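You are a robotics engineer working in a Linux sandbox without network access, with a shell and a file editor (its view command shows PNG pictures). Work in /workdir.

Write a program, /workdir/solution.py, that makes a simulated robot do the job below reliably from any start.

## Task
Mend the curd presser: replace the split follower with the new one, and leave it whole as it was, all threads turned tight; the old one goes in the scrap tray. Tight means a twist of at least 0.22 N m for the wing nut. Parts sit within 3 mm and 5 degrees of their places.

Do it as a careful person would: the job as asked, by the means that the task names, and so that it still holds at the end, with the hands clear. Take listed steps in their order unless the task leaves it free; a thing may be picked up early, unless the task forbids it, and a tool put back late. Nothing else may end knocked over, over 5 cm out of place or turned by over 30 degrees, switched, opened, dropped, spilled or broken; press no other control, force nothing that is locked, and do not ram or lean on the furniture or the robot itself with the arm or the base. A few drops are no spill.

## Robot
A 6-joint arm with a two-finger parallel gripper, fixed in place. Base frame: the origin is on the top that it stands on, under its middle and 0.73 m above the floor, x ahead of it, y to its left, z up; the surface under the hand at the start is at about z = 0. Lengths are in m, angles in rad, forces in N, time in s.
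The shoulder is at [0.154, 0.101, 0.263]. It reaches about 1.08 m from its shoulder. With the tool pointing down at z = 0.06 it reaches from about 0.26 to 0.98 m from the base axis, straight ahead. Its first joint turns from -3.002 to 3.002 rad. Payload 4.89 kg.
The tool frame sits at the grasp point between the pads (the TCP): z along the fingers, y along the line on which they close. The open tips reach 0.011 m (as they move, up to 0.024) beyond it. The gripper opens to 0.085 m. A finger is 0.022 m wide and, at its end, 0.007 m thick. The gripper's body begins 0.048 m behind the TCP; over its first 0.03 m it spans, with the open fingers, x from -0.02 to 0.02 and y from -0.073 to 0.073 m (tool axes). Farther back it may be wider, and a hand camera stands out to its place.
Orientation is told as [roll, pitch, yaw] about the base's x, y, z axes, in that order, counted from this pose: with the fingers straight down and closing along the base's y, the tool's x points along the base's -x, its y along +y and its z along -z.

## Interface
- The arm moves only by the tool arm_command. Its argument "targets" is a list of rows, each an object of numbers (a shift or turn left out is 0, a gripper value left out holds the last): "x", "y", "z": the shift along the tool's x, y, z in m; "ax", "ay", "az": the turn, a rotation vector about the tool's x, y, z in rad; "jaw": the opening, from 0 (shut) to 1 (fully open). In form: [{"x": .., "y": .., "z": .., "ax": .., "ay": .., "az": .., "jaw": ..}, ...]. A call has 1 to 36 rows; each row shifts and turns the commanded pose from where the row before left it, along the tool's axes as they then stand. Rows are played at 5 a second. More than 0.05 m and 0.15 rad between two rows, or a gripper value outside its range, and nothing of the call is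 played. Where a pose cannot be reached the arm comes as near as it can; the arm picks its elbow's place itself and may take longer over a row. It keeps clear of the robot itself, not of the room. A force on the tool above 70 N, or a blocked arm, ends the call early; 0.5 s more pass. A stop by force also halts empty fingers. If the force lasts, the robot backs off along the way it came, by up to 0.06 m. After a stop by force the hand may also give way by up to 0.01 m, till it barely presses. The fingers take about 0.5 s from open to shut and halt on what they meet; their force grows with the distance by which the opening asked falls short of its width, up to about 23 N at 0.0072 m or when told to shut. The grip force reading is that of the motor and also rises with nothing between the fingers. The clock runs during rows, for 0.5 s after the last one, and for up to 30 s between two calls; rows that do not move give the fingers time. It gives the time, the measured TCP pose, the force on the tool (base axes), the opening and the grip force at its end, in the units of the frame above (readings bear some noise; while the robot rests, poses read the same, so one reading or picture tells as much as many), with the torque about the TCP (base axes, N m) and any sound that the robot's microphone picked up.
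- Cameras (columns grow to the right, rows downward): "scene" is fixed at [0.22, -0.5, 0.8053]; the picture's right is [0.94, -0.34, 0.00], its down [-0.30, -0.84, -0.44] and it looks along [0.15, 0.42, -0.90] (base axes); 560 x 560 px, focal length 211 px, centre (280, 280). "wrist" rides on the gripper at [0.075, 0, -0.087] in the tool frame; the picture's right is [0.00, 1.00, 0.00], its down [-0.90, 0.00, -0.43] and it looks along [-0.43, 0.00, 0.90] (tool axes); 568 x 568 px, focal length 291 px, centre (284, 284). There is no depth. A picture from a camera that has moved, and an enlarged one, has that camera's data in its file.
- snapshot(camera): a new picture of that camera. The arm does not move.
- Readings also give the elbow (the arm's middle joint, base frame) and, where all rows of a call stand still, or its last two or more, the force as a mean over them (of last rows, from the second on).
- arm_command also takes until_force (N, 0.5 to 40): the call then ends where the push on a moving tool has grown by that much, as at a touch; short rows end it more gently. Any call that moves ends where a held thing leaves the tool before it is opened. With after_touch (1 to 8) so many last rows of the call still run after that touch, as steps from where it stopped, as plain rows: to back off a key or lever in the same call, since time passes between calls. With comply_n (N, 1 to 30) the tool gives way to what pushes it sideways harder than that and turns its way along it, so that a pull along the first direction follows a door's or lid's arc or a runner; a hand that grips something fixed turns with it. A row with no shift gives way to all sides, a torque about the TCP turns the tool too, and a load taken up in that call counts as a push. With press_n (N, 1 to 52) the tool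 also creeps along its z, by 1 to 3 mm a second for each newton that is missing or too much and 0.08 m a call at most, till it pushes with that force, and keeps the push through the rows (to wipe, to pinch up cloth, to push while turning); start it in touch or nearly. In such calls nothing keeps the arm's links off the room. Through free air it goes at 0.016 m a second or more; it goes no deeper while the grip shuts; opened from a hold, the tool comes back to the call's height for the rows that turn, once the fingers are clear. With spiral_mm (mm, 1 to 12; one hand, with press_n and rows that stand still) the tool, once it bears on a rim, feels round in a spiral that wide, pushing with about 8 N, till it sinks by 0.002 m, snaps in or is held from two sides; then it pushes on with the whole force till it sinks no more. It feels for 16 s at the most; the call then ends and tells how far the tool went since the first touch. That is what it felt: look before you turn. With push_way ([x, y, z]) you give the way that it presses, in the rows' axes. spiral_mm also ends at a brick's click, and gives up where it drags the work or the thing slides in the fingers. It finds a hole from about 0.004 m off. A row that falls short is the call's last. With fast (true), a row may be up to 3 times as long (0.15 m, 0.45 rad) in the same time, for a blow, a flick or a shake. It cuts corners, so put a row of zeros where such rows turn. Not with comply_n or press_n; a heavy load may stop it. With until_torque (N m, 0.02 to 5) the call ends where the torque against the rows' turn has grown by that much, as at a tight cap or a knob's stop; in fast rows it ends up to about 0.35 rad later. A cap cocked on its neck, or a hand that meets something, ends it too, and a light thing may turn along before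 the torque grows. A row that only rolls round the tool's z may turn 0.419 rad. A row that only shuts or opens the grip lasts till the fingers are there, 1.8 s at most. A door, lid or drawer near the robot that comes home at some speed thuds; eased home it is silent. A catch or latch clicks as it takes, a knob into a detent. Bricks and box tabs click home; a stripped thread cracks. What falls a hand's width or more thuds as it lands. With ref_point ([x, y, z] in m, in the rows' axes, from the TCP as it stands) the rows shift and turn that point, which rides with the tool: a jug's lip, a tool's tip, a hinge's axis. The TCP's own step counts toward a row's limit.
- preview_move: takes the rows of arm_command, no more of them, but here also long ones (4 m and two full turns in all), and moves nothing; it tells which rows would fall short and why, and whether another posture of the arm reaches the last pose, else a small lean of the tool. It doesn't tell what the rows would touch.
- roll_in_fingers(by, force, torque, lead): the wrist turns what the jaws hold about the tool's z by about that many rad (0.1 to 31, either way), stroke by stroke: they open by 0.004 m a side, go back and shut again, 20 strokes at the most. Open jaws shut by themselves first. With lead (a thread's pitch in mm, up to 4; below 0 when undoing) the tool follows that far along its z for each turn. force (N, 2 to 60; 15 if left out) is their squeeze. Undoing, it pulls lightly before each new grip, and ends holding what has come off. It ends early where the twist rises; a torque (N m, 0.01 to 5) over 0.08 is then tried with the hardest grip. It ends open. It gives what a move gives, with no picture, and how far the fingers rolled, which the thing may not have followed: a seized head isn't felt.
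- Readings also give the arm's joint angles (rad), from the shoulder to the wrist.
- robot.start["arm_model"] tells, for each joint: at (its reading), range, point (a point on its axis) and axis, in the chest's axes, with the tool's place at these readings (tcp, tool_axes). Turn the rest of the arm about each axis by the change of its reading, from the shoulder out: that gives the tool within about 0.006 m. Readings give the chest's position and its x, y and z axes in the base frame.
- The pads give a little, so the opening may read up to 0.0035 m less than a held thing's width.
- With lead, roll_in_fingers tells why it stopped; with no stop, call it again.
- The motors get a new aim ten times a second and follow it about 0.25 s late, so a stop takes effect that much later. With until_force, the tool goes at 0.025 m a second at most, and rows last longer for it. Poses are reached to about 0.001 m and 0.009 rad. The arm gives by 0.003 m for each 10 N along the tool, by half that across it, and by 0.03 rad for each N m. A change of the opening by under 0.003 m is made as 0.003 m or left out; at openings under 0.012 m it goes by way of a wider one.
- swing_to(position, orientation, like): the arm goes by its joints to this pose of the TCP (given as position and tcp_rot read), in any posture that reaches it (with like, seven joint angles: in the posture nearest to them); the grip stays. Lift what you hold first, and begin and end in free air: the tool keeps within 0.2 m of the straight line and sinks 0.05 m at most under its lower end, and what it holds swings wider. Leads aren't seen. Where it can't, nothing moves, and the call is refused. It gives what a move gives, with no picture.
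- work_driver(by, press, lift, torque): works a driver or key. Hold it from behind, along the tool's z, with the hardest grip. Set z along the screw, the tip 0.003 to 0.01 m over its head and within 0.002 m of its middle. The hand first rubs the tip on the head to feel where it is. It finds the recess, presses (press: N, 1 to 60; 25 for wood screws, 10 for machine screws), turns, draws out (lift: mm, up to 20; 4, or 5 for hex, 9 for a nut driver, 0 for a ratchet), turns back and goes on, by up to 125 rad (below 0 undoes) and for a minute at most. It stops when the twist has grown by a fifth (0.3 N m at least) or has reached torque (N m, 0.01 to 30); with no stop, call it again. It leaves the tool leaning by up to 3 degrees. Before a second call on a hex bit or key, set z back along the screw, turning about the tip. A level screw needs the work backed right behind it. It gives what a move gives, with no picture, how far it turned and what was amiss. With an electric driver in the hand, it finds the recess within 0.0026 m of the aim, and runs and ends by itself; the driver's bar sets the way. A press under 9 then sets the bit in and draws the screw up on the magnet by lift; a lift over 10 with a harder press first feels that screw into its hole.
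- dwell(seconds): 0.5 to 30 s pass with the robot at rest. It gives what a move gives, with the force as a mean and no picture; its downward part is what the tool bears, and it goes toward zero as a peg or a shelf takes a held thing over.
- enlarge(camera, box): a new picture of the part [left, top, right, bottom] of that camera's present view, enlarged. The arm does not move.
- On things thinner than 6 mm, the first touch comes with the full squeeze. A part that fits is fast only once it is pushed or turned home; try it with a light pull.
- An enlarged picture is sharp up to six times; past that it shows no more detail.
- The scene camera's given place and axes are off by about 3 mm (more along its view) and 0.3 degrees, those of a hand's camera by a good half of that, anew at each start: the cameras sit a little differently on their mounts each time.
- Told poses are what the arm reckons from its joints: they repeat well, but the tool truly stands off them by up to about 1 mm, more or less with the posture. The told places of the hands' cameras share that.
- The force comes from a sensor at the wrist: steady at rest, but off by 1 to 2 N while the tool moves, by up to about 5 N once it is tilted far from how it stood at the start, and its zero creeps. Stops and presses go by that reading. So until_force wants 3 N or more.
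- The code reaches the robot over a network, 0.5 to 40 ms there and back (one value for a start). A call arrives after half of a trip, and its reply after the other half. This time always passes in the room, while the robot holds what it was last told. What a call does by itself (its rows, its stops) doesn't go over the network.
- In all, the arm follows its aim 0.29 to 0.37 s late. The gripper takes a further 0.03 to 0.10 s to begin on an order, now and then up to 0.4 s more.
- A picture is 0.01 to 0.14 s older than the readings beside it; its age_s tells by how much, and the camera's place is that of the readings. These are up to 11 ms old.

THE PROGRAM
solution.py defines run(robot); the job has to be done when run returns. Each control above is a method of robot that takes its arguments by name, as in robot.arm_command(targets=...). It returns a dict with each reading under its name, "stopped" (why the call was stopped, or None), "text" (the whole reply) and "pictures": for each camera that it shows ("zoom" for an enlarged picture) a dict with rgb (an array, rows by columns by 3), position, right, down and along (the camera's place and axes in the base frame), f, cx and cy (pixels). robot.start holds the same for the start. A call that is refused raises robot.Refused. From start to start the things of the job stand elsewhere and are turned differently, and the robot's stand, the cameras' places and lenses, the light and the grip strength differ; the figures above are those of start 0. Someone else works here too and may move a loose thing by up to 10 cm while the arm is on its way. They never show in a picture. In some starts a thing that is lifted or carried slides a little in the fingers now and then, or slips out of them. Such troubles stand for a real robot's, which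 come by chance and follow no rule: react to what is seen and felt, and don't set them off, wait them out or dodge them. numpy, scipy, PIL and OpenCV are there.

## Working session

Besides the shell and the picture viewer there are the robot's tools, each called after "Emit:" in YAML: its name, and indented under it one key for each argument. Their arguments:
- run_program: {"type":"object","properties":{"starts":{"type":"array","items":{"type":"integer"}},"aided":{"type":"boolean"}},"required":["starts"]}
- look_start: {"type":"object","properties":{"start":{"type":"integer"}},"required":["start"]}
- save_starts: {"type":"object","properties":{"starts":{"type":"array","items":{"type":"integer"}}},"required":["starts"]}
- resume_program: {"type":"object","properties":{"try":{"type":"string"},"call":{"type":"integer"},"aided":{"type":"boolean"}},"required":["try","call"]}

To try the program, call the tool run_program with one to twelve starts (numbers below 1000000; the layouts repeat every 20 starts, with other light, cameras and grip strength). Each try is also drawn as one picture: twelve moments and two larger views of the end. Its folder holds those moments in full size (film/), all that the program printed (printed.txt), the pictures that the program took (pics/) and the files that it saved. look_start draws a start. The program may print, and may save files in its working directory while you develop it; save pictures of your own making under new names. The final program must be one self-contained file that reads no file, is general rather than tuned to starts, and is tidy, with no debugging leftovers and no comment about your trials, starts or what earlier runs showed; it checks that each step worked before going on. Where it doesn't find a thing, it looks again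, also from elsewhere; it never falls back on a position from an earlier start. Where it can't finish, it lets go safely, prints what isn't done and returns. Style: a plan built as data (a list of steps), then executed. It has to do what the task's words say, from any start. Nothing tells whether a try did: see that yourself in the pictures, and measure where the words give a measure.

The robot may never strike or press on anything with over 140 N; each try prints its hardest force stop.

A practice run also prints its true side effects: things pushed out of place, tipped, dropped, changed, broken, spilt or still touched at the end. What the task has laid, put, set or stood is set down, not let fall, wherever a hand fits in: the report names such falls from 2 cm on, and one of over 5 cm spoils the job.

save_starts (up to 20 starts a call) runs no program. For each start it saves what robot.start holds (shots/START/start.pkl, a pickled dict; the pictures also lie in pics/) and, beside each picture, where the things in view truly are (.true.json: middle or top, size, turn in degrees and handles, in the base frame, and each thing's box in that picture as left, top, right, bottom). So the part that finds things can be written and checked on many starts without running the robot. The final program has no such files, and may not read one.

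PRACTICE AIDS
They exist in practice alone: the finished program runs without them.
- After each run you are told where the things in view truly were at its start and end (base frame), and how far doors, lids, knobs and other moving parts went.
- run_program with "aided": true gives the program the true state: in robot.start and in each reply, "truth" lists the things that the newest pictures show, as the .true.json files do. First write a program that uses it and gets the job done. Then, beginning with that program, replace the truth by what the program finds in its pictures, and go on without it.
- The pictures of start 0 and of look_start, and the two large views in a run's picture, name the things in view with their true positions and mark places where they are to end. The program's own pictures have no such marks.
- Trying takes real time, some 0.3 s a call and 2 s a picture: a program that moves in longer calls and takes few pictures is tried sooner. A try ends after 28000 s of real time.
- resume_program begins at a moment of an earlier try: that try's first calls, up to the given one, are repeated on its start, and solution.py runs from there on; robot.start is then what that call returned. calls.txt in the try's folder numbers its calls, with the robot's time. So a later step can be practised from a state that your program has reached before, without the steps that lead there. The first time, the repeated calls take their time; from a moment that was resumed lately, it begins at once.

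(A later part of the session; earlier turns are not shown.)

```bash
cd /workdir && cat dev/p9_dev.py dev/x_risky.py dev/x_drops.py dev/ev.py; python3 dev/ev.py '031_*'
```

```text
# ======================================================================== DEV ONLY
import pickle as _pickle, time as _time, traceback as _tb, builtins as _bi, os as _os, sys as _sys
_LOG = open('log.txt', 'a')
_state = {'n': 0, 'truth': None, 'job': None, 'fit': 0, 't': 0}
def _log(*a):
    _LOG.write(' '.join(str(x) for x in a) + '\n'); _LOG.flush()
def print(*a):
    _log('##', *a)
    if not str(a[0]).startswith('Done'): _bi.print(f"[{_state['t']:.0f}s]", *a)
def _p(T):
    e = Rotation.from_matrix(T[:3, :3]).as_euler('ZYX', degrees=True)
    return f"({T[0,3]*1e3:.1f} {T[1,3]*1e3:.1f} {T[2,3]*1e3:.1f} y{e[0]:.1f} p{e[1]:.1f} r{e[2]:.1f})"
def _who():
    names = [f.name for f in _tb.extract_stack() if not f.name.startswith('_') and f.name not in ('run', '<module>', 'play', 'call', '<lambda>', '<genexpr>')]
    return '.'.join(names[-3:])
class _Robot:
    def __init__(s, r): s._r = r; s.start = r.start; s.Refused = r.Refused
    def __getattr__(s, name):
        f = getattr(s._r, name)
        def call(**kw):
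            try: rep = f(**kw)
            except s._r.Refused as e:
                _log('REFUSED', name, e); raise
            _state['n'] += 1
            if rep.get('truth'): _state['truth'] = rep['truth']
            if 'position' in rep and name != 'snapshot':
                _state['t'] = rep['t']
                p = np.array(rep['position']) * 1e3; r = np.array(rep['tcp_rot']) * 1e3
                known = ('t:', 'position', 'tcp_rot', 'ft_force', 'torque:', 'finger_gap', 'grasp_force', 'joint angles', 'elbow', 'joints allow', 'chest', 'mean force', 'stopped in', 'stops so far')
                ex = ' | '.join(l for l in rep['text'].split('\n') if l and not l.startswith(known))
                o = {k: v for k, v in kw.items() if k.startswith('until')}
                _log(f"{_state['n']} t{rep['t']:.1f} {_who()} n{len(kw.get('targets', []))}{o or ''} p {p[0]:.1f} {p[1]:.1f} {p[2]:.1f} r {r[0]:.0f} {r[1]:.0f} {r[2]:.0f} j7 {rep['joint angles'][-1]:.2f} F{rep['ft_force']} Tz{rep['torque'][2]} g{rep['finger_gap']*1e3:.1f}", (rep['stopped'] or '')[:90], ex[:200])
            else:
                _log(_state['n'], name, _who(), rep['text'][:150].replace('\n', ' ') if name == 'preview_move' else '')
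            return rep
        return call
_NAMES = {id(NUT): 'nut', id(BAR): 'bar', id(FOLLOWER): 'follower', id(TRAY): 'tray', id(PRESSER): 'presser', id(MOULD): 'mould'}
_best_fit = best_fit
def best_fit(view, shape, guesses, spread, reaches, axes=np.eye(4), **kw):
    source, guesses = guesses, []
    def _tap():
        for g in source:
            guesses.append(g); yield g
    out = _best_fit(view, shape, _tap(), spread, reaches, axes, **kw)
    grade, pose = out
    _state['fit'] += 1; nm = _NAMES.get(id(shape), '?')
    if pose is None:
        _log(f"   FIT{_state['fit']} {nm} {_who()} none of {len(guesses)}")
    else:
        tr = ''
        if _state['truth']:
            c = apply(pose, (shape.corners().min(0) + shape.corners().max(0)) / 2)
            L = [t for t in _state['truth'] if 'centre' in t and nm in t['name']]
            if L:
                t = min(L, key=lambda t: np.linalg.norm(c - t['centre'])); tr = f"TRUE {[round(x*1e3) for x in t['centre'][:2]]} z{t['foot_top_z'][0]*1e3:.0f} y{t['yaw']} t{t['tilt']}"
        rel = 'inhand' + _p(inverse(axes) @ pose) if not np.allclose(axes, np.eye(4)) else ''
        _log(f"   FIT{_state['fit']} {nm} {_who()} s{grade:.2f} of{len(guesses)} {_p(pose)} {rel} {tr}")
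    _os.makedirs('fits', exist_ok=True)
    _pickle.dump(dict(n=_state['n'], focal=view.focal, centre=view.centre, camera=view.camera, solids=view.screen.solids, shape=nm, guesses=guesses, spread=spread, reaches=reaches, axes=axes, pose=pose, grade=grade, truth=_state['truth'], who=_who(),
                      png=cv2.imencode('.png', view.rgb.astype('u1')[..., ::-1])[1]), open(f"fits/{_state['fit']:03d}.pkl", 'wb'))
    return out
_calibrate = calibrate
def calibrate(views, presser):
    g, pose, c = _calibrate(views, presser)
    _log('   CAL', _p(pose), 'corr', _p(c), round(g, 2))
    return g, pose, c
_run = run
def run(robot):
    try:
        _run(_Robot(robot))
    except Exception:
        _log(_tb.format_exc()); raise
    _bi.print('end at', _state['t'], 'calls', _state['n'])
def _snap(job):
    return dict(n=_state['n'], presser=job.presser, front=job.front, mount=job.arm.mount, aim=job.arm.aim, base=job.arm.base, offset=job.arm.offset, tray=job.tray.pose,
                wrist={k: v for k, v in job.robot.start['pictures']['wrist'].items()},
                parts={k: (p.pose, p.home) for k, p in job.parts.items()})
def _wrap_step(step, k):
    def _f(job, *a):
        step(job, *a)
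        _pickle.dump(_snap(job), open(f'state_{k:02d}.pkl', 'wb'))
    return _f
PLAN[:] = [(w, _wrap_step(s, k), *r) for k, (w, s, *r) in enumerate(PLAN)]

# deliberate drops over the presser and the tray, for practising the recovery
_DROP = dict(p=0.6, kinds=dict(nut=0.5, bar=1, follower=1), rng=None, job=None, tell=False, n=0, done=set())
_Job_init = Job.__init__
def _init(self, robot):
    _Job_init(self, robot); _DROP['job'] = self
    _DROP['rng'] = np.random.default_rng(int(_time.time() * 1000) % 2**31)
Job.__init__ = _init
_play = Arm.play
def _dplay(self, rows, **options):
    job = _DROP['job']
    if self.loaded and not options and job.load is not None and 'x' in rows[0] and 'rescue' not in [f.name for f in _tb.extract_stack()]:
        name = [n for n, p in job.parts.items() if p is job.load][0]; kind = name.split()[-1]
        pose, risky = self.aim, []
        for k, r in enumerate(rows):
            new = pose @ from_row(r); rel = apply(inverse(job.presser), new[:3, 3])
            m = dict(nut=0.0, bar=0.02, follower=0.04)[kind]
            over = abs(rel[0]) < 0.115 + m and abs(rel[1]) < 0.075 + m
            if kind == 'follower':
                rel = np.abs(apply(inverse(job.tray.pose), new[:3, 3])); over = over or (rel[0] < 0.13 and rel[1] < 0.12 and (rel[0] > 0.04 or rel[1] > 0.03))
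            if over and apart(new, pose) > 0.008 and k < len(rows) - 1: risky.append(k)
            pose = new
        key = (name, _state.get('step'))
        if risky and key not in _DROP['done']:
            _DROP['done'].add(key)
            if _DROP['rng'].random() < _DROP['p'] * _DROP['kinds'].get(kind, 0):
                k = int(_DROP['rng'].choice(risky))
                part = [dict(r) for r in rows[:k + 2]]; part[k]['jaw'] = 0.85
                self.loaded = False
                _play(self, part)
                rel = apply(inverse(job.presser), self.hand[:3, 3]) * 1e3
                print(f"DROP {name} at rel {rel.round().tolist()} in {_who()}")
                job.robot.dwell(seconds=1.5); self.pause()
                here = self.aim = self.hand
                _shots(job, kind)
                self.travel(here)
                raise Slipped()
    return _play(self, rows, **options)
Arm.play = _dplay
def _shots(job, kind):
    arm = job.arm; _DROP['n'] += 1; views = []
    here = arm.hand[:3, 3] * [1, 1, 0]
    for yaw in (0, PI / 2, -PI / 2):
        arm.travel(arm.easy(here + (LOOKOUT if yaw else TRAVEL) * UP) @ turn(z=yaw))
        v = job.look(); views.append(dict(focal=v.focal, centre=v.centre, camera=v.camera, solids=v.screen.solids, png=cv2.imencode('.png', v.rgb.astype('u1')[..., ::-1])[1], truth=_state['truth']))
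    job.scene()
    L = {(t['name'], tuple(np.round(t['centre'], 2))): t for tr in [v['truth'] for v in views] + [_state['truth']] for t in tr if kind in t['name'] and 'centre' in t}
    _log('   LANDED', _DROP['n'], [(t['name'], (apply(inverse(job.presser), t['centre']) * 1e3).round().astype(int).tolist(), 'tilt', t['tilt']) for t in L.values()])
    _pickle.dump(dict(views=views, kind=kind, name=[n for n, p in job.parts.items() if p is job.load][0], snap=_snap(job), truth=list(L.values())), open(f"drop_{_DROP['n']}.pkl", 'wb'))
def _mark(step, k):
    def _f(job, *a):
        _state['step'] = k; step(job, *a)
    return _f
PLAN[:] = [(w, _mark(s, k), *r) for k, (w, s, *r) in enumerate(PLAN)][:12]
_print1 = print
def print(*a):
    if 'slipped' in str(a[0]) or 'DROP' in str(a[0]) or 'Not done' in str(a[0]): _log('##', *a)
    else: _print1(*a)

# deliberate drops for practising the recovery
_DROP = dict(rate=0.022, kinds=None, rng=None, job=None, tell=False)
_Job_init = Job.__init__
def _init(self, robot):
    _Job_init(self, robot); _DROP['job'] = self
    _DROP['rng'] = np.random.default_rng(int(_time.time() * 1000) % 2**31)
Job.__init__ = _init
_play = Arm.play
def _dplay(self, rows, **options):
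    job = _DROP['job']
    if self.loaded and not options and job.load is not None and 'x' in rows[0]:
        name = [n for n, p in job.parts.items() if p is job.load][0]
        rate = _DROP['rate'] * (_DROP['kinds'] or {}).get(name.split()[-1], 1)
        hits = np.nonzero(_DROP['rng'].random(len(rows)) < rate)[0]
        if len(hits):
            k = hits[0]
            part = [dict(r) for r in rows[:k + 2]]; part[k]['jaw'] = 0.85
            self.loaded = False
            _play(self, part)
            rel = apply(inverse(job.presser), self.hand[:3, 3]) * 1e3
            print(f"DROP {name} at rel {rel.round().tolist()} in {_who()}")
            self.pause()
            self.loaded = True; _DROP['tell'] = name.split()[-1]
            self.aim = self.hand; self.loaded = False
            raise Slipped()
    return _play(self, rows, **options)
Arm.play = _dplay
_look = Job.look
def _dlook(self, *a, **k):
    v = _look(self, *a, **k)
    if _DROP['tell'] and _state['truth']:
        L = [t for t in _state['truth'] if _DROP['tell'] in t['name'] and 'centre' in t]
        _log('   LANDED', [(t['name'], (apply(inverse(self.presser), t['centre']) * 1e3).round().tolist(), 'foot', round(t['foot_top_z'][0] * 1e3), 'tilt', t['tilt']) for t in L])
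        _DROP['tell'] = False
    return v
Job.look = _dlook
_print1 = print
def print(*a):
    if 'slipped' in str(a[0]) or 'DROP' in str(a[0]) or 'Not done' in str(a[0]): _log('##', *a)
    else: _print1(*a)
import sys,glob,re
for d in sorted(sum((glob.glob(f'/workdir/runs/{a}') for a in sys.argv[1:]),[])):
    print('==',d.split('/')[-1]); out=[]
    for l in open(d+'/log.txt'):
        if '## DROP' in l: name=' '.join(l.split()[2:4]); out.append('\n  DROP '+name)
        elif 'LANDED' in l:
            L=eval(l[l.index('['):]); out.append('#'+l.split()[1]+' '+' '.join(f"{p}t{t}" for n,p,_,t in L if 'nut' in n or n==name))
        elif 'left the tool' in l or 'slipped' in l and 'DROP' not in ''.join(out[-2:]): out.append('REAL' if 'slipped' in l else '')
        elif 'Could not' in l: out.append('\n  '+l.strip())
        elif 'passed its limit' in l: out.append('FORCE@'+l.split()[0])
        elif 'rescue.jaws' in l: out.append('resc(g'+re.search(r' g([0-9.]+)',l)[1]+')')
        elif re.search(r'free.drag n',l): out.append('drag')
        elif 'REFUSED' in l: out.append('REFUSED')
        elif re.search(r'descend.feel.*stopped',l): out.append('MET@'+l.split()[0])
    print(' '.join(out).lstrip('\n'))
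== 031_start0
  DROP far nut #1 [-15, -176, 11]t0 [25, -146, 9]t90 resc(g37.5) 
  DROP split follower #2 [-92, 345, 33]t0 
  DROP cross bar #3 [62, -163, 9]t0
== 031_start1
  DROP near nut #1 [-9, -93, 8]t125 [85, 1, 166]t0 resc(g20.0) resc(g17.2) resc(g0.0) resc(g51.2) 
  DROP cross bar #2 [1, -1, 147]t0 
  DROP cross bar #3 [61, -241, 9]t180 resc(g35.9) 
  DROP near nut #4 [-37, -94, 8]t125 [85, 1, 166]t0 resc(g40.8) resc(g42.1)
== 031_start2
  DROP near nut #1 [-58, -53, 35]t0 [85, 0, 166]t0 resc(g17.2) 
  DROP far nut #2 [0, -170, 11]t0 [85, 0, 174]t0 
  DROP cross bar #3 [-27, -195, 19]t41 resc(g38.4) drag drag FORCE@771 drag MET@867 MET@891 MET@915 
  ## Could not lay the cross bar aside: the fingers do not get hold of it.
== 031_start4
  DROP near nut #1 [-85, 0, 174]t0 [85, 0, 166]t0  REAL 
  DROP split follower #2 [-1, 0, 105]t0 
  DROP cross bar #3 [-4, -215, 9]t180 resc(g36.1)  REAL  REAL  REAL resc(g41.7) resc(g40.9)  resc(g51.2) drag  REAL
== 031_start5
  DROP near nut #1 [-90, -161, 8]t125 [85, 1, 166]t0 resc(g42.0) resc(g42.0) 
  DROP far nut #2 [1, -170, 11]t0 [158, -40, 11]t0 REFUSED resc(g41.6) 
  DROP split follower #3 [0, 1, 105]t0  REAL 
  DROP cross bar #4 [21, -269, 244]t0  REAL resc(g42.0) resc(g42.0)
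== 031_start6
  DROP near nut #1 [-85, 0, 174]t0 [85, 0, 166]t0 
  ## Could not lay the near nut aside: the fingers do not keep hold of the nut.
== 031_start7
  DROP cross bar #1 [25, -238, 9]t0 resc(g36.1) 
  DROP new follower #2 [251, -44, 33]t0 
  DROP cross bar #3 [39, -169, 9]t180 resc(g16.7) resc(g42.0) resc(g42.0) 
  DROP near nut #4 [85, 1, 166]t0 [-205, -66, 11]t0 resc(g7.9) resc(g50.8)
== 031_start8
  DROP new follower #1 [189, -6, 33]t0 
  DROP cross bar #2 [2, -156, 9]t0 
  ## Could not put the cross bar on the studs: the fingers do not get hold of it.
```

```bash
cd /workdir && grep -n "DROP" runs/031_start6/log.txt; awk '/## DROP/{f=1} f' runs/031_start6/log.txt | cut -c1-260 | head -120
```

```text
127:## DROP near nut at rel [-64.0, -43.0, 259.0] in lower.travel.move
## DROP near nut at rel [-64.0, -43.0, 259.0] in lower.travel.move
116 t173.2 lower.travel.move n0 p 506.0 156.7 259.0 r 0 2 455 j7 -0.41 F[0.1, 0.3, -0.4] Tz-0.01 g72.5  
117 t174.2 travel.move.pause n0 p 506.0 156.7 259.0 r 0 2 455 j7 -0.41 F[0.1, 0.1, -0.3] Tz-0.01 g72.5  
118 t175.5 move.travel.move n3 p 506.0 156.6 260.1 r 0 0 48 j7 0.00 F[-0.1, 0.1, -0.3] Tz-0.01 g72.5  
119 t176.5 move.look.pause n0 p 506.0 156.6 260.1 r 0 2 48 j7 0.00 F[-0.1, 0.2, -0.2] Tz-0.01 g72.5  
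120 snapshot move.look.picture 
121 preview_move move.travel.reaches every row is in reach
122 t179.7 move.travel.move n12 p 505.8 156.9 359.8 r -4 -4 1623 j7 -1.57 F[0.0, 0.0, -0.3] Tz-0.04 g72.5  
123 t180.8 move.look.pause n0 p 505.8 156.9 359.9 r -4 -4 1622 j7 -1.57 F[0.1, 0.0, -0.4] Tz-0.03 g72.5  
124 snapshot move.look.picture 
125 preview_move move.travel.reaches every row is in reach
126 t186.1 move.travel.move n23 p 505.9 156.7 359.5 r 4 -2 -1522 j7 1.57 F[0.3, -0.1, -0.2] Tz0.01 g72.5  
127 t187.2 move.look.pause n0 p 505.9 156.7 359.6 r 3 -2 -1520 j7 1.57 F[0.5, -0.1, -0.3] Tz0.0 g72.5  
128 snapshot move.look.picture 
129 snapshot travel.move.scene 
   LANDED 1 [('wing nut', [-85, 0, 174], 'tilt', 0), ('wing nut', [85, 0, 166], 'tilt', 0)]
130 preview_move move.travel.reaches every row is in reach
131 t191.0 move.travel.move n15 p 506.1 156.6 258.8 r 0 -2 452 j7 -0.40 F[0.1, 0.1, 0.5] Tz0.0 g72.5  
132 t191.9 move.travel.move n1 p 506.0 156.5 258.0 r 0 0 452 j7 -0.40 F[0.2, 0.1, 0.3] Tz0.0 g72.5  
##   it slipped from the fingers
133 t193.0 grasp.approach.jaws n1 p 506.0 156.5 258.0 r 0 0 452 j7 -0.40 F[0.2, 0.1, 0.5] Tz0.0 g51.5  
134 t194.3 lookouts.travel.move n3 p 506.1 156.6 258.8 r 0 0 47 j7 0.00 F[0.4, -0.1, 0.1] Tz0.0 g51.5  
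135 t195.3 lookouts.look.pause n0 p 506.1 156.6 258.8 r 0 0 49 j7 0.00 F[0.5, -0.2, 0.0] Tz0.0 g51.5  
136 snapshot lookouts.look.picture 
137 t196.4 view_at.look.pause n0 p 506.1 156.6 258.8 r 0 0 49 j7 0.00 F[0.5, 0.1, 0.1] Tz0.0 g51.5  
138 enlarge view_at.look.picture 
   FIT9 nut find.view_at.best_fit s1.00 of4 (484.5 199.8 163.5 y33.8 p0.0 r0.0)  TRUE [485, 200] z163 y-146.0 t0
139 t197.9 confirm.rise.move n3 p 505.9 156.5 358.8 r 0 -2 49 j7 0.00 F[0.2, 0.0, -0.5] Tz-0.03 g51.5  
140 preview_move confirm.travel.reaches every row is in reach
141 t202.0 confirm.travel.move n17 p 484.4 200.1 358.7 r 0 -2 -2206 j7 2.36 F[0.4, 0.0, -0.1] Tz-0.01 g51.5  
142 t203.0 view_at.look.pause n0 p 484.4 200.0 358.8 r 0 0 -2205 j7 2.35 F[0.4, 0.1, -0.2] Tz-0.02 g51.5  
143 enlarge view_at.look.picture 
   FIT10 nut confirm.view_at.best_fit s0.99 of1 (484.8 199.8 163.5 y33.7 p0.0 r0.0)  TRUE [485, 200] z163 y-146.0 t0
144 preview_move approach.travel.reaches every row is in reach
145 t207.8 approach.travel.move n20 p 484.1 200.0 259.0 r 3 -2 586 j7 -0.44 F[0.3, 0.2, 0.4] Tz-0.01 g51.5  
146 t208.9 approach.travel.move n2 p 484.6 199.8 214.0 r 3 -2 586 j7 -0.44 F[0.3, 0.1, 0.1] Tz0.0 g51.5  
147 t210.0 view_at.look.pause n0 p 484.7 199.9 214.0 r 2 -4 586 j7 -0.44 F[0.4, 0.1, 0.1] Tz0.01 g51.5  
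148 enlarge view_at.look.picture 
   FIT11 nut approach.view_at.best_fit s1.00 of1 (484.9 199.8 163.5 y34.0 p0.0 r0.0)  TRUE [485, 200] z163 y-146.0 t0
149 t211.0 grasp.settle.move n1 p 484.7 199.8 214.0 r 2 -4 586 j7 -0.44 F[0.2, 0.0, 0.2] Tz0.0 g51.5  
150 t213.1 take.grasp.feel n7{'until_force': 6} p 485.2 200.0 188.4 r 2 -4 586 j7 -0.44 F[0.1, -0.2, 0.3] Tz0.0 g51.5  
151 t214.0 grasp.settle.move n1 p 485.2 200.0 188.5 r 2 -4 586 j7 -0.44 F[0.1, 0.0, 0.2] Tz0.01 g51.5  
152 t215.1 take.grasp.jaws n1 p 485.2 199.9 188.8 r 2 -2 592 j7 -0.44 F[0.0, -0.2, 1.4] Tz-0.01 g17.9  
153 t216.3 carry.take.feel n6{'until_force': 9} p 485.0 199.9 189.0 r 2 -2 592 j7 -0.44 F[-0.3, 0.0, 0.8] Tz0.0 g17.9 stopped in row 3: the force on the tool changed by as much as was asked; the commanded pos 
154 t217.3 take.feel.pause n0 p 485.0 199.9 189.0 r 2 -2 592 j7 -0.44 F[0.0, 0.0, 1.2] Tz0.01 g17.9  
155 t218.2 carry.take.move n1 p 485.0 199.9 189.0 r 2 -2 592 j7 -0.44 F[-0.1, 0.0, 1.5] Tz0.01 g17.9  
156 t219.3 take.release.jaws n1 p 485.0 199.9 189.0 r 2 -2 592 j7 -0.44 F[0.3, 0.2, 0.4] Tz0.0 g50.8  
157 t220.2 spin.wind_back.roll n1 p 485.0 199.9 188.9 r 2 -2 592 j7 -0.44 F[0.2, 0.2, 0.7] Tz0.0 g50.8  
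158 t221.6 carry.take.spin n2 p 485.0 199.9 189.1 r 2 -4 592 j7 -0.44 F[0.0, 0.4, 0.8] Tz-0.01 g17.9  
159 t222.9 take.spin.roll n3 p 482.9 195.1 187.9 r 2 5 1677 j7 -1.54 F[-6.6, -15.7, 0.2] Tz-0.92 g33.1  
160 t224.6 spin.reach_nut.jaws n1 p 483.1 195.0 187.7 r 2 5 1682 j7 -1.54 F[0.2, 0.0, -0.2] Tz0.0 g51.5  
161 t225.7 travel.rise.move n2 p 484.4 200.3 260.1 r 2 -3 1715 j7 -1.57 F[0.0, -0.3, 0.0] Tz-0.02 g51.5  
162 preview_move reach_nut.travel.reaches every row is in reach
163 t228.2 reach_nut.travel.move n9 p 484.3 200.3 259.9 r 2 -3 588 j7 -0.44 F[0.4, 0.0, -0.4] Tz-0.02 g51.5  
164 t229.3 reach_nut.travel.move n2 p 484.5 200.5 214.0 r 2 -1 590 j7 -0.44 F[0.2, 0.0, 0.1] Tz0.01 g51.5  
165 t230.3 view_at.look.pause n0 p 484.6 200.5 214.0 r 2 -3 590 j7 -0.44 F[0.0, -0.1, 0.3] Tz0.01 g51.5  
166 enlarge view_at.look.picture 
   FIT12 nut view_nut.view_at.best_fit s0.99 of1 (484.7 200.1 163.5 y35.2 p-0.1 r0.1)  TRUE [485, 200] z163 y-145.0 t0
167 t231.3 reach_nut.settle.move n1 p 484.6 200.5 214.5 r 2 -3 611 j7 -0.46 F[0.6, 0.0, 0.2] Tz0.01 g51.5  
168 t233.4 spin.reach_nut.feel n7{'until_force': 6} p 485.1 200.5 189.3 r 2 -4 613 j7 -0.46 F[0.2, 0.1, 0.5] Tz0.0 g51.5  
169 t234.3 reach_nut.settle.move n1 p 485.1 200.5 189.5 r 2 -4 613 j7 -0.46 F[0.1, 0.3, 0.4] Tz0.0 g51.5  
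170 t235.6 carry.take.spin n2 p 485.3 200.2 189.7 r 0 -4 613 j7 -0.46 F[0.0, -0.4, 3.2] Tz0.0 g17.9  
171 t237.1 take.spin.roll n3 p 483.3 195.0 188.5 r 5 8 1688 j7 -1.54 F[-4.5, -17.9, 0.2] Tz-0.97 g33.6  
172 t238.8 spin.reach_nut.jaws n1 p 483.2 194.8 188.2 r 3 10 1688 j7 -1.54 F[-0.1, -0.3, 0.0] Tz0.01 g51.5  
173 t239.9 travel.rise.move n2 p 484.1 200.1 259.4 r -4 0 1717 j7 -1.57 F[0.1, 0.1, -0.2] Tz-0.02 g51.5  
174 preview_move reach_nut.travel.reaches every row is in reach
175 t242.2 reach_nut.travel.move n8 p 484.1 199.9 259.3 r 1 -4 615 j7 -0.46 F[0.1, 0.0, -0.1] Tz-0.01 g51.5  
176 t243.3 reach_nut.travel.move n2 p 484.3 199.9 213.9 r 1 -4 615 j7 -0.46 F[0.1, 0.1, 0.1] Tz0.01 g51.5  
177 t244.3 view_at.look.pause n0 p 484.3 199.9 213.9 r -1 -4 615 j7 -0.47 F[0.2, 0.0, 0.1] Tz0.01 g51.5  
178 enlarge view_at.look.picture 
   FIT13 nut view_nut.view_at.best_fit s0.98 of1 (484.7 200.0 163.3 y35.2 p-0.1 r0.1)  TRUE [485, 200] z163 y-145.0 t0
179 t245.3 reach_nut.settle.move n1 p 484.3 199.9 213.9 r -1 -4 615 j7 -0.46 F[0.1, 0.1, 0.2] Tz0.0 g51.5  
180 t247.4 spin.reach_nut.feel n7{'until_force': 6} p 484.6 199.7 188.9 r 1 -4 615 j7 -0.46 F[0.2, 0.2, 0.0] Tz0.03 g51.5  
181 t248.3 reach_nut.settle.move n1 p 484.6 199.8 189.0 r -1 -4 615 j7 -0.46 F[0.1, 0.1, 0.0] Tz0.03 g51.5  
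182 t249.2 spin.wind_back.roll n1 p 484.6 199.8 189.0 r -1 -4 615 j7 -0.46 F[0.2, 0.2, 0.1] Tz0.02 g51.5  
183 t250.7 carry.take.spin n2 p 484.6 199.7 189.3 r 1 -4 615 j7 -0.47 F[0.2, -0.3, 1.1] Tz0.01 g17.9  
184 t252.0 take.spin.roll n3 p 483.0 194.7 188.2 r 7 7 1686 j7 -1.54 F[-5.6, -16.7, 1.3] Tz-0.91 g33.1  
185 t253.7 spin.reach_nut.jaws n1 p 483.2 194.7 187.9 r 4 9 1691 j7 -1.55 F[-0.1, -0.4, -0.3] Tz0.0 g51.5  
186 t254.8 travel.rise.move n2 p 484.7 200.1 259.3 r 0 0 1721 j7 -1.57 F[0.5, -0.1, -0.4] Tz-0.02 g51.5  
187 preview_move reach_nut.travel.reaches every row is in reach
188 t257.1 reach_nut.travel.move n8 p 484.7 200.2 259.2 r -2 0 611 j7 -0.46 F[0.3, 0.2, -0.7] Tz0.01 g51.5  
189 t258.2 reach_nut.travel.move n2 p 484.0 200.1 213.8 r 0 2 613 j7 -0.46 F[0.3, 0.1, 0.3] Tz-0.01 g51.5  
190 t259.3 view_at.look.pause n0 p 484.4 200.3 213.1 r 0 0 613 j7 -0.46 F[0.1, -0.1, 0.0] Tz0.0 g51.5  
191 enlarge view_at.look.picture 
   FIT14 nut view_nut.view_at.best_fit s0.99 of1 (484.6 200.1 163.3 y35.1 p-0.1 r0.1)  TRUE [485, 200] z163 y-145.0 t0
192 t260.2 reach_nut.settle.move n1 p 484.4 200.3 213.1 r 0 0 613 j7 -0.46 F[0.2, 0.2, 0.1] Tz0.0 g51.5  
193 t262.4 spin.reach_nut.feel n7{'until_force': 6} p 484.9 200.2 188.2 r 0 0 613 j7 -0.46 F[0.3, 0.2, 0.0] Tz0.0 g51.5  
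194 t263.2 reach_nut.settle.move n1 p 484.9 200.2 188.3 r 0 0 613 j7 -0.46 F[0.4, 0.2, 0.1] Tz0.0 g51.5  
195 t264.6 carry.take.spin n2 p 485.0 200.0 188.6 r -2 0 613 j7 -0.46 F[1.0, -0.3, 0.9] Tz0.0 g17.9  
196 t266.1 take.spin.roll n3 p 482.9 194.6 187.6 r 6 9 1691 j7 -1.55 F[-5.4, -16.8, -0.2] Tz-0.9 g33.1  
197 t267.7 spin.reach_nut.jaws n1 p 483.3 194.4 187.6 r 7 9 1693 j7 -1.55 F[0.2, 0.2, -0.2] Tz-0.01 g51.5  
198 t268.8 travel.rise.move n2 p 483.8 200.4 258.5 r -3 0 1719 j7 -1.57 F[0.3, 0.1, -0.5] Tz-0.01 g51.5  
199 preview_move reach_nut.travel.reaches every row is in reach
200 t271.1 reach_nut.travel.move n8 p 484.8 200.4 258.8 r -3 -2 607 j7 -0.45 F[0.3, 0.1, -0.6] Tz0.0 g51.5  
201 t272.2 reach_nut.travel.move n2 p 484.3 200.3 213.3 r -3 0 609 j7 -0.46 F[0.3, -0.1, 0.3] Tz-0.01 g51.5  
202 t273.3 view_at.look.pause n0 p 484.4 200.3 213.3 r -3 -2 609 j7 -0.46 F[0.3, -0.1, 0.3] Tz0.0 g51.5  
203 enlarge view_at.look.picture 
   FIT15 nut view_nut.view_at.best_fit s0.98 of1 (484.8 199.9 163.4 y35.1 p-0.1 r0.1)  TRUE [485, 200] z163 y-145.0 t0
204 t274.3 reach_nut.settle.move n1 p 484.4 200.3 213.3 r -3 -2 609 j7 -0.46 F[0.2, -0.1, 0.3] Tz0.0 g51.5  
205 t276.4 spin.reach_nut.feel n7{'until_force': 6} p 484.6 200.3 188.3 r -3 0 609 j7 -0.46 F[0.2, 0.3, 0.0] Tz0.01 g51.5  
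206 t277.3 reach_nut.settle.move n1 p 484.6 200.3 188.4 r -3 -2 609 j7 -0.46 F[0.0, 0.2, 0.2] Tz0.01 g51.5  
207 t278.8 carry.take.spin n2 p 484.8 199.9 188.6 r 0 -3 608 j7 -0.46 F[0.9, -1.0, 0.4] Tz0.0 g17.9  
208 t280.1 take.spin.roll n3 p 483.1 194.8 187.3 r 5 12 1686 j7 -1.54 F[-6.0, -16.3, 0.2] Tz-0.93 g33.1  
209 t281.8 give_up.jaws n1 p 483.2 194.8 187.0 r 4 14 1689 j7 -1.54 F[0.0, -0.3, 0.0] Tz0.01 g63.7  
210 t283.5 give_up.rise.move n5 p 484.1 199.9 358.5 r -4 -4 1721 j7 -1.57 F[0.7, 0.0, -0.4] Tz-0.01 g63.7  
## Could not lay the near nut aside: the fingers do not keep hold of the nut.
## Not done: lay the near nut aside; unscrew the far nut; lay the far nut aside; lay the cross bar aside; put the split follower in the scrap tray; put the new follower in the mould; put the cross bar on the studs; put the far nut on its stud; screw the far nu
```

```bash
cd /workdir && awk '/## DROP cross/{f=1} f' runs/031_start8/log.txt | cut -c1-230 | head -130
```

```text
## DROP cross bar at rel [2.0, -25.0, 260.0] in lower.travel.move
413 t568.5 lower.travel.move n0 p 275.2 -522.3 260.0 r -5 2 -1571 j7 0.15 F[-0.7, 0.1, 0.5] Tz-0.01 g72.0  
414 t569.5 travel.move.pause n0 p 275.2 -522.3 260.0 r -5 2 -1571 j7 0.15 F[-0.9, 0.0, 0.4] Tz0.0 g72.0  
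415 t570.6 move.travel.move n2 p 275.2 -522.5 259.6 r 6 -2 -1417 j7 -0.01 F[-0.4, 0.1, 0.4] Tz0.0 g72.0  
416 t571.6 move.look.pause n0 p 275.2 -522.6 259.7 r 6 -3 -1417 j7 -0.00 F[-0.1, 0.0, 0.4] Tz0.0 g72.0  
417 snapshot move.look.picture 
418 preview_move move.travel.reaches every row is in reach
419 t574.7 move.travel.move n12 p 275.4 -522.2 359.5 r -3 -3 148 j7 -1.57 F[0.4, -0.2, -0.4] Tz-0.01 g72.0  
420 t575.8 move.look.pause n0 p 275.4 -522.3 359.3 r -3 -3 147 j7 -1.57 F[0.2, -0.1, -0.1] Tz-0.02 g72.0  
421 snapshot move.look.picture 
422 preview_move move.travel.reaches every row is in reach
423 t581.1 move.travel.move n23 p 275.2 -522.3 359.2 r 5 7 -2995 j7 1.57 F[-0.1, 0.1, 0.3] Tz0.01 g72.0  
424 t582.1 move.look.pause n0 p 275.2 -522.3 359.2 r 5 7 -2993 j7 1.57 F[-0.1, 0.0, 0.1] Tz0.01 g72.0  
425 snapshot move.look.picture 
426 snapshot travel.move.scene 
   LANDED 2 [('cross bar', [2, -156, 9], 'tilt', 0)]
427 preview_move move.travel.reaches every row is in reach
428 t585.1 move.travel.move n11 p 275.2 -522.8 259.4 r 2 3 -1571 j7 0.15 F[0.3, 0.3, 0.6] Tz0.03 g72.0  
##   it slipped from the fingers
429 t586.1 grasp.approach.jaws n1 p 275.2 -522.8 259.3 r 2 3 -1571 j7 0.15 F[-0.2, 0.6, 0.7] Tz0.03 g64.0  
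430 t587.2 lookouts.travel.move n2 p 275.1 -522.4 258.9 r 3 -3 -1423 j7 0.00 F[-0.4, -0.4, 0.6] Tz0.03 g64.0  
431 t588.2 lookouts.look.pause n0 p 275.1 -522.4 259.0 r 2 -3 -1423 j7 0.00 F[-0.2, 0.0, 0.5] Tz0.03 g64.0  
432 snapshot lookouts.look.picture 
433 t589.3 view_at.look.pause n0 p 275.1 -522.4 259.0 r 2 -3 -1423 j7 0.00 F[-0.4, -0.1, 0.5] Tz0.03 g64.0  
434 enlarge view_at.look.picture 
   FIT44 bar find.view_at.best_fit s0.34 of1 (297.2 -521.8 138.0 y-91.4 p0.0 r0.0)  TRUE [144, -522] z0 y-65.0 t0
   FIT45 bar view_at.or_propped.best_fit s0.42 of1 (298.0 -519.8 132.4 y-91.3 p-0.8 r4.1)  TRUE [144, -522] z0 y-65.0 t0
   FIT46 bar search.sight.best_fit none of 0
   FIT47 bar sight.or_propped.best_fit none of 0
   FIT48 bar search.sight.best_fit none of 0
   FIT49 bar sight.or_propped.best_fit none of 0
   FIT50 bar search.sight.best_fit s0.67 of13 (160.4 -558.1 -0.0 y115.0 p0.0 r0.0)  TRUE [144, -522] z0 y-65.0 t0
   FIT51 bar sight.or_propped.best_fit s0.89 of10 (143.8 -523.1 0.2 y114.4 p-1.6 r1.4)  TRUE [144, -522] z0 y-65.0 t0
435 t593.9 view_at.look.pause n0 p 275.1 -522.4 259.0 r 2 -3 -1423 j7 0.00 F[-0.4, 0.0, 0.6] Tz0.03 g64.0  
436 enlarge view_at.look.picture 
   FIT52 bar find.view_at.best_fit s0.91 of1 (143.7 -523.1 0.2 y114.4 p-1.6 r1.4)  TRUE [144, -522] z0 y-65.0 t0
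437 t595.2 confirm.rise.move n3 p 275.2 -522.4 359.3 r 2 -3 -1423 j7 0.00 F[-0.4, 0.0, -0.2] Tz-0.01 g64.0  
438 preview_move confirm.travel.reaches every row is in reach
439 t599.1 confirm.travel.move n16 p 143.7 -522.2 358.5 r -6 -5 686 j7 -2.36 F[0.3, 0.3, 0.2] Tz0.01 g64.0  
440 t600.1 view_at.look.pause n0 p 143.9 -522.2 358.6 r -6 -5 684 j7 -2.36 F[0.3, 0.4, -0.1] Tz0.01 g64.0  
441 enlarge view_at.look.picture 
   FIT53 bar confirm.view_at.best_fit s0.92 of1 (144.0 -522.8 0.2 y115.2 p-1.6 r1.4)  TRUE [144, -522] z0 y-65.0 t0
442 preview_move can_descend.gets_down.reaches every row is in reach
443 preview_move can_descend.gets_down.reaches every row is in reach
444 preview_move descend.travel.reaches every row is in reach
445 t603.6 descend.travel.move n13 p 143.7 -522.5 258.5 r 2 -5 -1136 j7 -0.53 F[-0.5, 0.2, 0.7] Tz0.03 g64.0  
446 t611.5 approach.descend.feel n36{'until_force': 8} p 144.5 -523.2 79.0 r 2 -5 -1135 j7 -0.53 F[-0.2, -0.4, 0.9] Tz0.01 g64.0  
447 t613.3 approach.descend.feel n6{'until_force': 8} p 144.6 -523.4 48.9 r 2 -5 -1135 j7 -0.53 F[-0.8, 0.1, 0.5] Tz0.02 g64.0  
448 t614.4 view_at.look.pause n0 p 144.6 -523.4 48.8 r 2 -5 -1135 j7 -0.53 F[-0.4, 0.5, 0.2] Tz0.02 g64.0  
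449 snapshot view_at.look.picture 
   FIT54 bar approach.view_at.best_fit s0.83 of1 (143.1 -523.1 0.2 y115.1 p-1.6 r1.4)  TRUE [144, -522] z0 y-65.0 t0
450 preview_move can_descend.gets_down.reaches every row is in reach
451 t615.4 take.grasp.feel n1{'until_force': 8} p 144.6 -523.5 45.7 r 2 -5 -1135 j7 -0.53 F[0.0, -0.2, 0.8] Tz0.01 g64.0  
452 t616.2 grasp.settle.move n1 p 144.6 -523.5 45.7 r 2 -5 -1135 j7 -0.53 F[-0.3, 0.1, 0.6] Tz0.01 g64.0  
453 t617.1 grasp.settle.move n1 p 143.4 -523.6 46.5 r 2 -5 -1135 j7 -0.54 F[-0.1, 0.5, 0.7] Tz0.01 g64.0  
454 t617.9 grasp.settle.move n1 p 143.6 -523.6 47.3 r 2 -5 -1135 j7 -0.54 F[-0.2, 0.0, 0.2] Tz0.02 g64.0  
455 t619.5 take.grasp.feel n6{'until_force': 6} p 144.5 -524.6 38.3 r 0 -5 -1135 j7 -0.53 F[0.1, -0.3, 1.8] Tz0.03 g64.4 stopped in row 5: the force on the tool changed by as much as was asked; the commanded pos 
456 t620.5 grasp.feel.pause n0 p 144.2 -523.5 38.6 r 2 -5 -1135 j7 -0.53 F[0.1, -0.1, 1.1] Tz0.03 g64.4  
457 t621.4 grasp.rise.move n1 p 144.2 -523.5 48.0 r 2 -5 -1135 j7 -0.53 F[0.0, 0.6, -0.4] Tz0.0 g64.0  
458 t622.2 grasp.approach.jaws n1 p 144.2 -523.7 48.3 r 2 -5 -1135 j7 -0.53 F[-0.1, 0.0, -0.5] Tz0.0 g64.0  
459 t624.1 lookouts.rise.move n6 p 143.6 -523.1 259.1 r 2 -5 -1135 j7 -0.54 F[-0.3, -0.1, -0.3] Tz-0.01 g64.0  
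460 preview_move lookouts.travel.reaches every row is in reach
461 t625.6 lookouts.travel.move n4 p 142.3 -523.1 259.1 r 2 -5 -1676 j7 0.00 F[-0.3, -0.5, -0.8] Tz-0.01 g64.0  
462 t626.6 lookouts.look.pause n0 p 142.3 -523.1 259.1 r 2 -5 -1676 j7 0.00 F[-0.2, -0.3, -0.4] Tz-0.01 g64.0  
463 snapshot lookouts.look.picture 
   FIT55 bar search.sight.best_fit s0.64 of11 (150.6 -536.9 18.0 y114.9 p-0.0 r90.0)  TRUE [144, -522] z0 y-65.0 t0
   FIT56 bar sight.or_propped.best_fit s0.89 of8 (143.4 -523.1 4.9 y114.7 p-2.9 r2.8)  TRUE [144, -522] z0 y-65.0 t0
464 t628.2 view_at.look.pause n0 p 142.3 -523.1 259.1 r 2 -5 -1676 j7 0.00 F[-0.5, -0.6, -0.4] Tz0.0 g64.0  
465 enlarge view_at.look.picture 
   FIT57 bar find.view_at.best_fit s0.83 of1 (143.4 -523.0 4.9 y114.5 p-2.9 r2.8)  TRUE [144, -522] z0 y-65.0 t0
466 preview_move can_descend.gets_down.reaches every row is in reach
467 preview_move can_descend.gets_down.reaches every row is in reach
468 preview_move descend.travel.reaches every row is in reach
469 t630.0 descend.travel.move n4 p 143.4 -523.0 259.0 r 1 -5 -1145 j7 -0.53 F[0.2, 0.2, -0.1] Tz0.01 g64.0  
470 t637.8 approach.descend.feel n36{'until_force': 8} p 143.8 -523.7 83.1 r 1 -5 -1145 j7 -0.52 F[-0.5, 0.0, 0.5] Tz0.03 g64.0  
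471 t639.5 approach.descend.feel n5{'until_force': 8} p 143.9 -523.7 58.4 r 1 -5 -1145 j7 -0.52 F[0.0, 0.0, 0.6] Tz0.02 g64.0  
472 t640.5 view_at.look.pause n0 p 143.9 -523.7 58.5 r 1 -5 -1145 j7 -0.52 F[-0.1, -0.2, 0.8] Tz0.03 g64.0  
473 snapshot view_at.look.picture 
   FIT58 bar approach.view_at.best_fit s0.66 of1 (143.8 -524.2 4.9 y114.6 p-2.9 r2.8)  TRUE [144, -522] z0 y-65.0 t0
   FIT59 bar view_at.or_propped.best_fit s0.89 of1 (143.4 -522.8 0.5 y115.1 p0.2 r0.0)  TRUE [144, -522] z0 y-65.0 t0
   FIT60 bar search.sight.best_fit s0.89 of5 (143.4 -522.7 0.0 y115.1 p0.0 r0.0)  TRUE [144, -522] z0 y-65.0 t0
474 preview_move can_descend.gets_down.reaches every row is in reach
475 t642.6 take.grasp.feel n3{'until_force': 8} p 143.9 -523.6 46.8 r 2 -5 -1136 j7 -0.53 F[-0.3, -0.3, 0.7] Tz0.03 g64.0  
476 t643.4 grasp.settle.move n1 p 143.9 -523.7 47.0 r 2 -5 -1136 j7 -0.53 F[-0.2, -0.2, 0.6] Tz0.03 g64.0  
477 t644.3 grasp.settle.move n1 p 143.7 -522.4 47.2 r 2 -5 -1136 j7 -0.53 F[-0.1, -0.6, 0.5] Tz0.03 g64.0  
478 t645.9 take.grasp.feel n6{'until_force': 6} p 143.7 -523.2 38.1 r 0 -7 -1136 j7 -0.53 F[0.3, -0.7, 1.4] Tz0.03 g64.4 stopped in row 5: the force on the tool changed by as much as was asked; the commanded pos 
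479 t646.9 grasp.feel.pause n0 p 143.5 -523.3 38.2 r 0 -5 -1136 j7 -0.53 F[0.5, -1.0, 2.1] Tz0.03 g64.4  
480 t647.7 grasp.rise.move n1 p 143.2 -522.6 47.5 r 2 -5 -1136 j7 -0.53 F[-0.5, 0.1, -0.3] Tz-0.01 g64.0  
481 t648.6 grasp.approach.jaws n1 p 143.1 -522.4 47.7 r 2 -5 -1136 j7 -0.53 F[-0.6, 0.1, -0.2] Tz-0.01 g64.0  
482 t650.5 lookouts.rise.move n6 p 142.3 -521.9 259.3 r 2 -5 -1136 j7 -0.54 F[-0.1, -0.5, -1.0] Tz0.0 g64.0  
483 preview_move lookouts.travel.reaches every row is in reach
484 t651.9 lookouts.travel.move n4 p 142.4 -521.8 259.2 r 1 -5 -1674 j7 0.00 F[-0.6, -0.1, -0.5] Tz0.0 g64.0  
485 t653.0 lookouts.look.pause n0 p 142.3 -521.8 259.2 r 2 -5 -1672 j7 0.00 F[-0.6, -0.6, 0.2] Tz0.0 g64.0  
486 snapshot lookouts.look.picture 
   FIT61 bar search.sight.best_fit s0.92 of7 (143.3 -522.9 0.0 y115.1 p0.0 r0.0)  TRUE [144, -522] z0 y-65.0 t0
487 t654.3 view_at.look.pause n0 p 142.3 -521.8 259.2 r 2 -5 -1672 j7 0.00 F[-0.5, -0.3, -0.3] Tz-0.01 g64.0  
488 enlarge view_at.look.picture 
   FIT62 bar find.view_at.best_fit s0.80 of1 (143.4 -522.9 0.0 y115.0 p0.0 r0.0)  TRUE [144, -522] z0 y-65.0 t0
   FIT63 bar view_at.or_propped.best_fit s0.86 of1 (143.3 -523.0 3.4 y114.6 p-2.5 r2.6)  TRUE [144, -522] z0 y-65.0 t0
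   FIT64 bar search.sight.best_fit s0.53 of11 (158.0 -554.2 0.0 y115.0 p0.0 r0.0)  TRUE [144, -522] z0 y-65.0 t0
   FIT65 bar sight.or_propped.best_fit s0.86 of8 (143.3 -523.0 3.4 y114.6 p-2.5 r2.6)  TRUE [144, -522] z0 y-65.0 t0
489 preview_move can_descend.gets_down.reaches every row is in reach
490 preview_move can_descend.gets_down.reaches every row is in reach
491 preview_move descend.travel.reaches every row is in reach
492 t657.3 descend.travel.move n4 p 142.4 -522.1 259.1 r 2 -5 -1143 j7 -0.53 F[-0.3, -0.3, -0.4] Tz-0.01 g64.0  
493 t665.2 approach.descend.feel n36{'until_force': 8} p 143.4 -522.8 79.1 r 2 -5 -1145 j7 -0.53 F[0.0, 0.0, 0.0] Tz0.01 g64.0  
494 t666.8 approach.descend.feel n5{'until_force': 8} p 143.4 -522.9 54.7 r 2 -5 -1145 j7 -0.53 F[-0.7, -0.3, 0.4] Tz0.02 g64.0  
495 t667.9 view_at.look.pause n0 p 143.4 -522.9 54.7 r 2 -5 -1145 j7 -0.53 F[-0.7, 0.2, 0.5] Tz0.02 g64.0  
496 snapshot view_at.look.picture 
   FIT66 bar approach.view_at.best_fit s0.70 of1 (142.7 -523.9 3.4 y115.5 p-2.5 r2.6)  TRUE [144, -522] z0 y-65.0 t0
   FIT67 bar view_at.or_propped.best_fit s0.93 of1 (143.1 -522.6 0.4 y115.0 p0.2 r0.4)  TRUE [144, -522] z0 y-65.0 t0
   FIT68 bar search.sight.best_fit s0.92 of5 (143.2 -522.5 0.0 y115.1 p0.0 r0.0)  TRUE [144, -522] z0 y-65.0 t0
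497 preview_move can_descend.gets_down.reaches every row is in reach
498 t669.8 take.grasp.feel n2{'until_force': 8} p 143.3 -521.8 46.3 r 2 -5 -1136 j7 -0.53 F[-0.2, 0.2, 0.2] Tz0.01 g64.0  
499 t670.6 grasp.settle.move n1 p 143.4 -521.8 46.4 r 2 -5 -1136 j7 -0.53 F[0.0, -0.1, 0.2] Tz0.02 g64.0  
500 t671.5 grasp.settle.move n1 p 143.5 -522.8 47.6 r 2 -5 -1136 j7 -0.53 F[-0.3, 0.2, 0.0] Tz0.0 g64.0  
501 t673.0 take.grasp.feel n6{'until_force': 6} p 143.5 -523.5 38.3 r -2 -9 -1136 j7 -0.53 F[-0.4, -0.1, 0.9] Tz0.02 g64.4 stopped in row 5: the force on the tool changed by as much as was asked; the commanded pos 
502 t674.0 grasp.feel.pause n0 p 143.5 -522.3 38.5 r -2 -9 -1136 j7 -0.53 F[-0.1, -0.2, 1.0] Tz0.03 g64.4  
503 t674.9 grasp.rise.move n1 p 143.2 -522.0 47.7 r 0 -9 -1136 j7 -0.53 F[-0.2, -0.3, -0.2] Tz-0.01 g64.0  
504 t675.7 grasp.approach.jaws n1 p 143.2 -522.1 47.8 r 0 -9 -1136 j7 -0.53 F[-0.3, -0.5, -0.2] Tz-0.01 g64.0  
505 t677.6 lookouts.rise.move n6 p 142.8 -521.5 259.2 r 0 -2 -1136 j7 -0.53 F[-0.1, -0.2, -0.4] Tz-0.01 g64.0  
506 preview_move lookouts.travel.reaches every row is in reach
507 t679.1 lookouts.travel.move n4 p 142.8 -521.6 258.9 r 2 -2 -1676 j7 0.01 F[-0.4, -0.2, -0.5] Tz0.0 g64.0  
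508 t680.1 lookouts.look.pause n0 p 142.8 -521.6 258.9 r 2 -2 -1674 j7 0.00 F[-0.6, -0.2, -0.3] Tz0.0 g64.0  
509 snapshot lookouts.look.picture 
   FIT69 bar search.sight.best_fit s0.70 of10 (132.2 -498.2 0.0 y115.0 p0.0 r0.0)  TRUE [144, -522] z0 y-65.0 t0
   FIT70 bar sight.or_propped.best_fit s0.89 of7 (143.7 -523.1 4.3 y114.8 p-2.4 r2.9)  TRUE [144, -522] z0 y-65.0 t0
510 t681.6 view_at.look.pause n0 p 142.8 -521.6 258.9 r 2 -2 -1674 j7 0.00 F[-0.5, -0.4, -0.5] Tz0.0 g64.0  
511 enlarge view_at.look.picture 
   FIT71 bar find.view_at.best_fit s0.82 of1 (143.7 -522.9 4.3 y114.6 p-2.4 r2.9)  TRUE [144, -522] z0 y-65.0 t0
```

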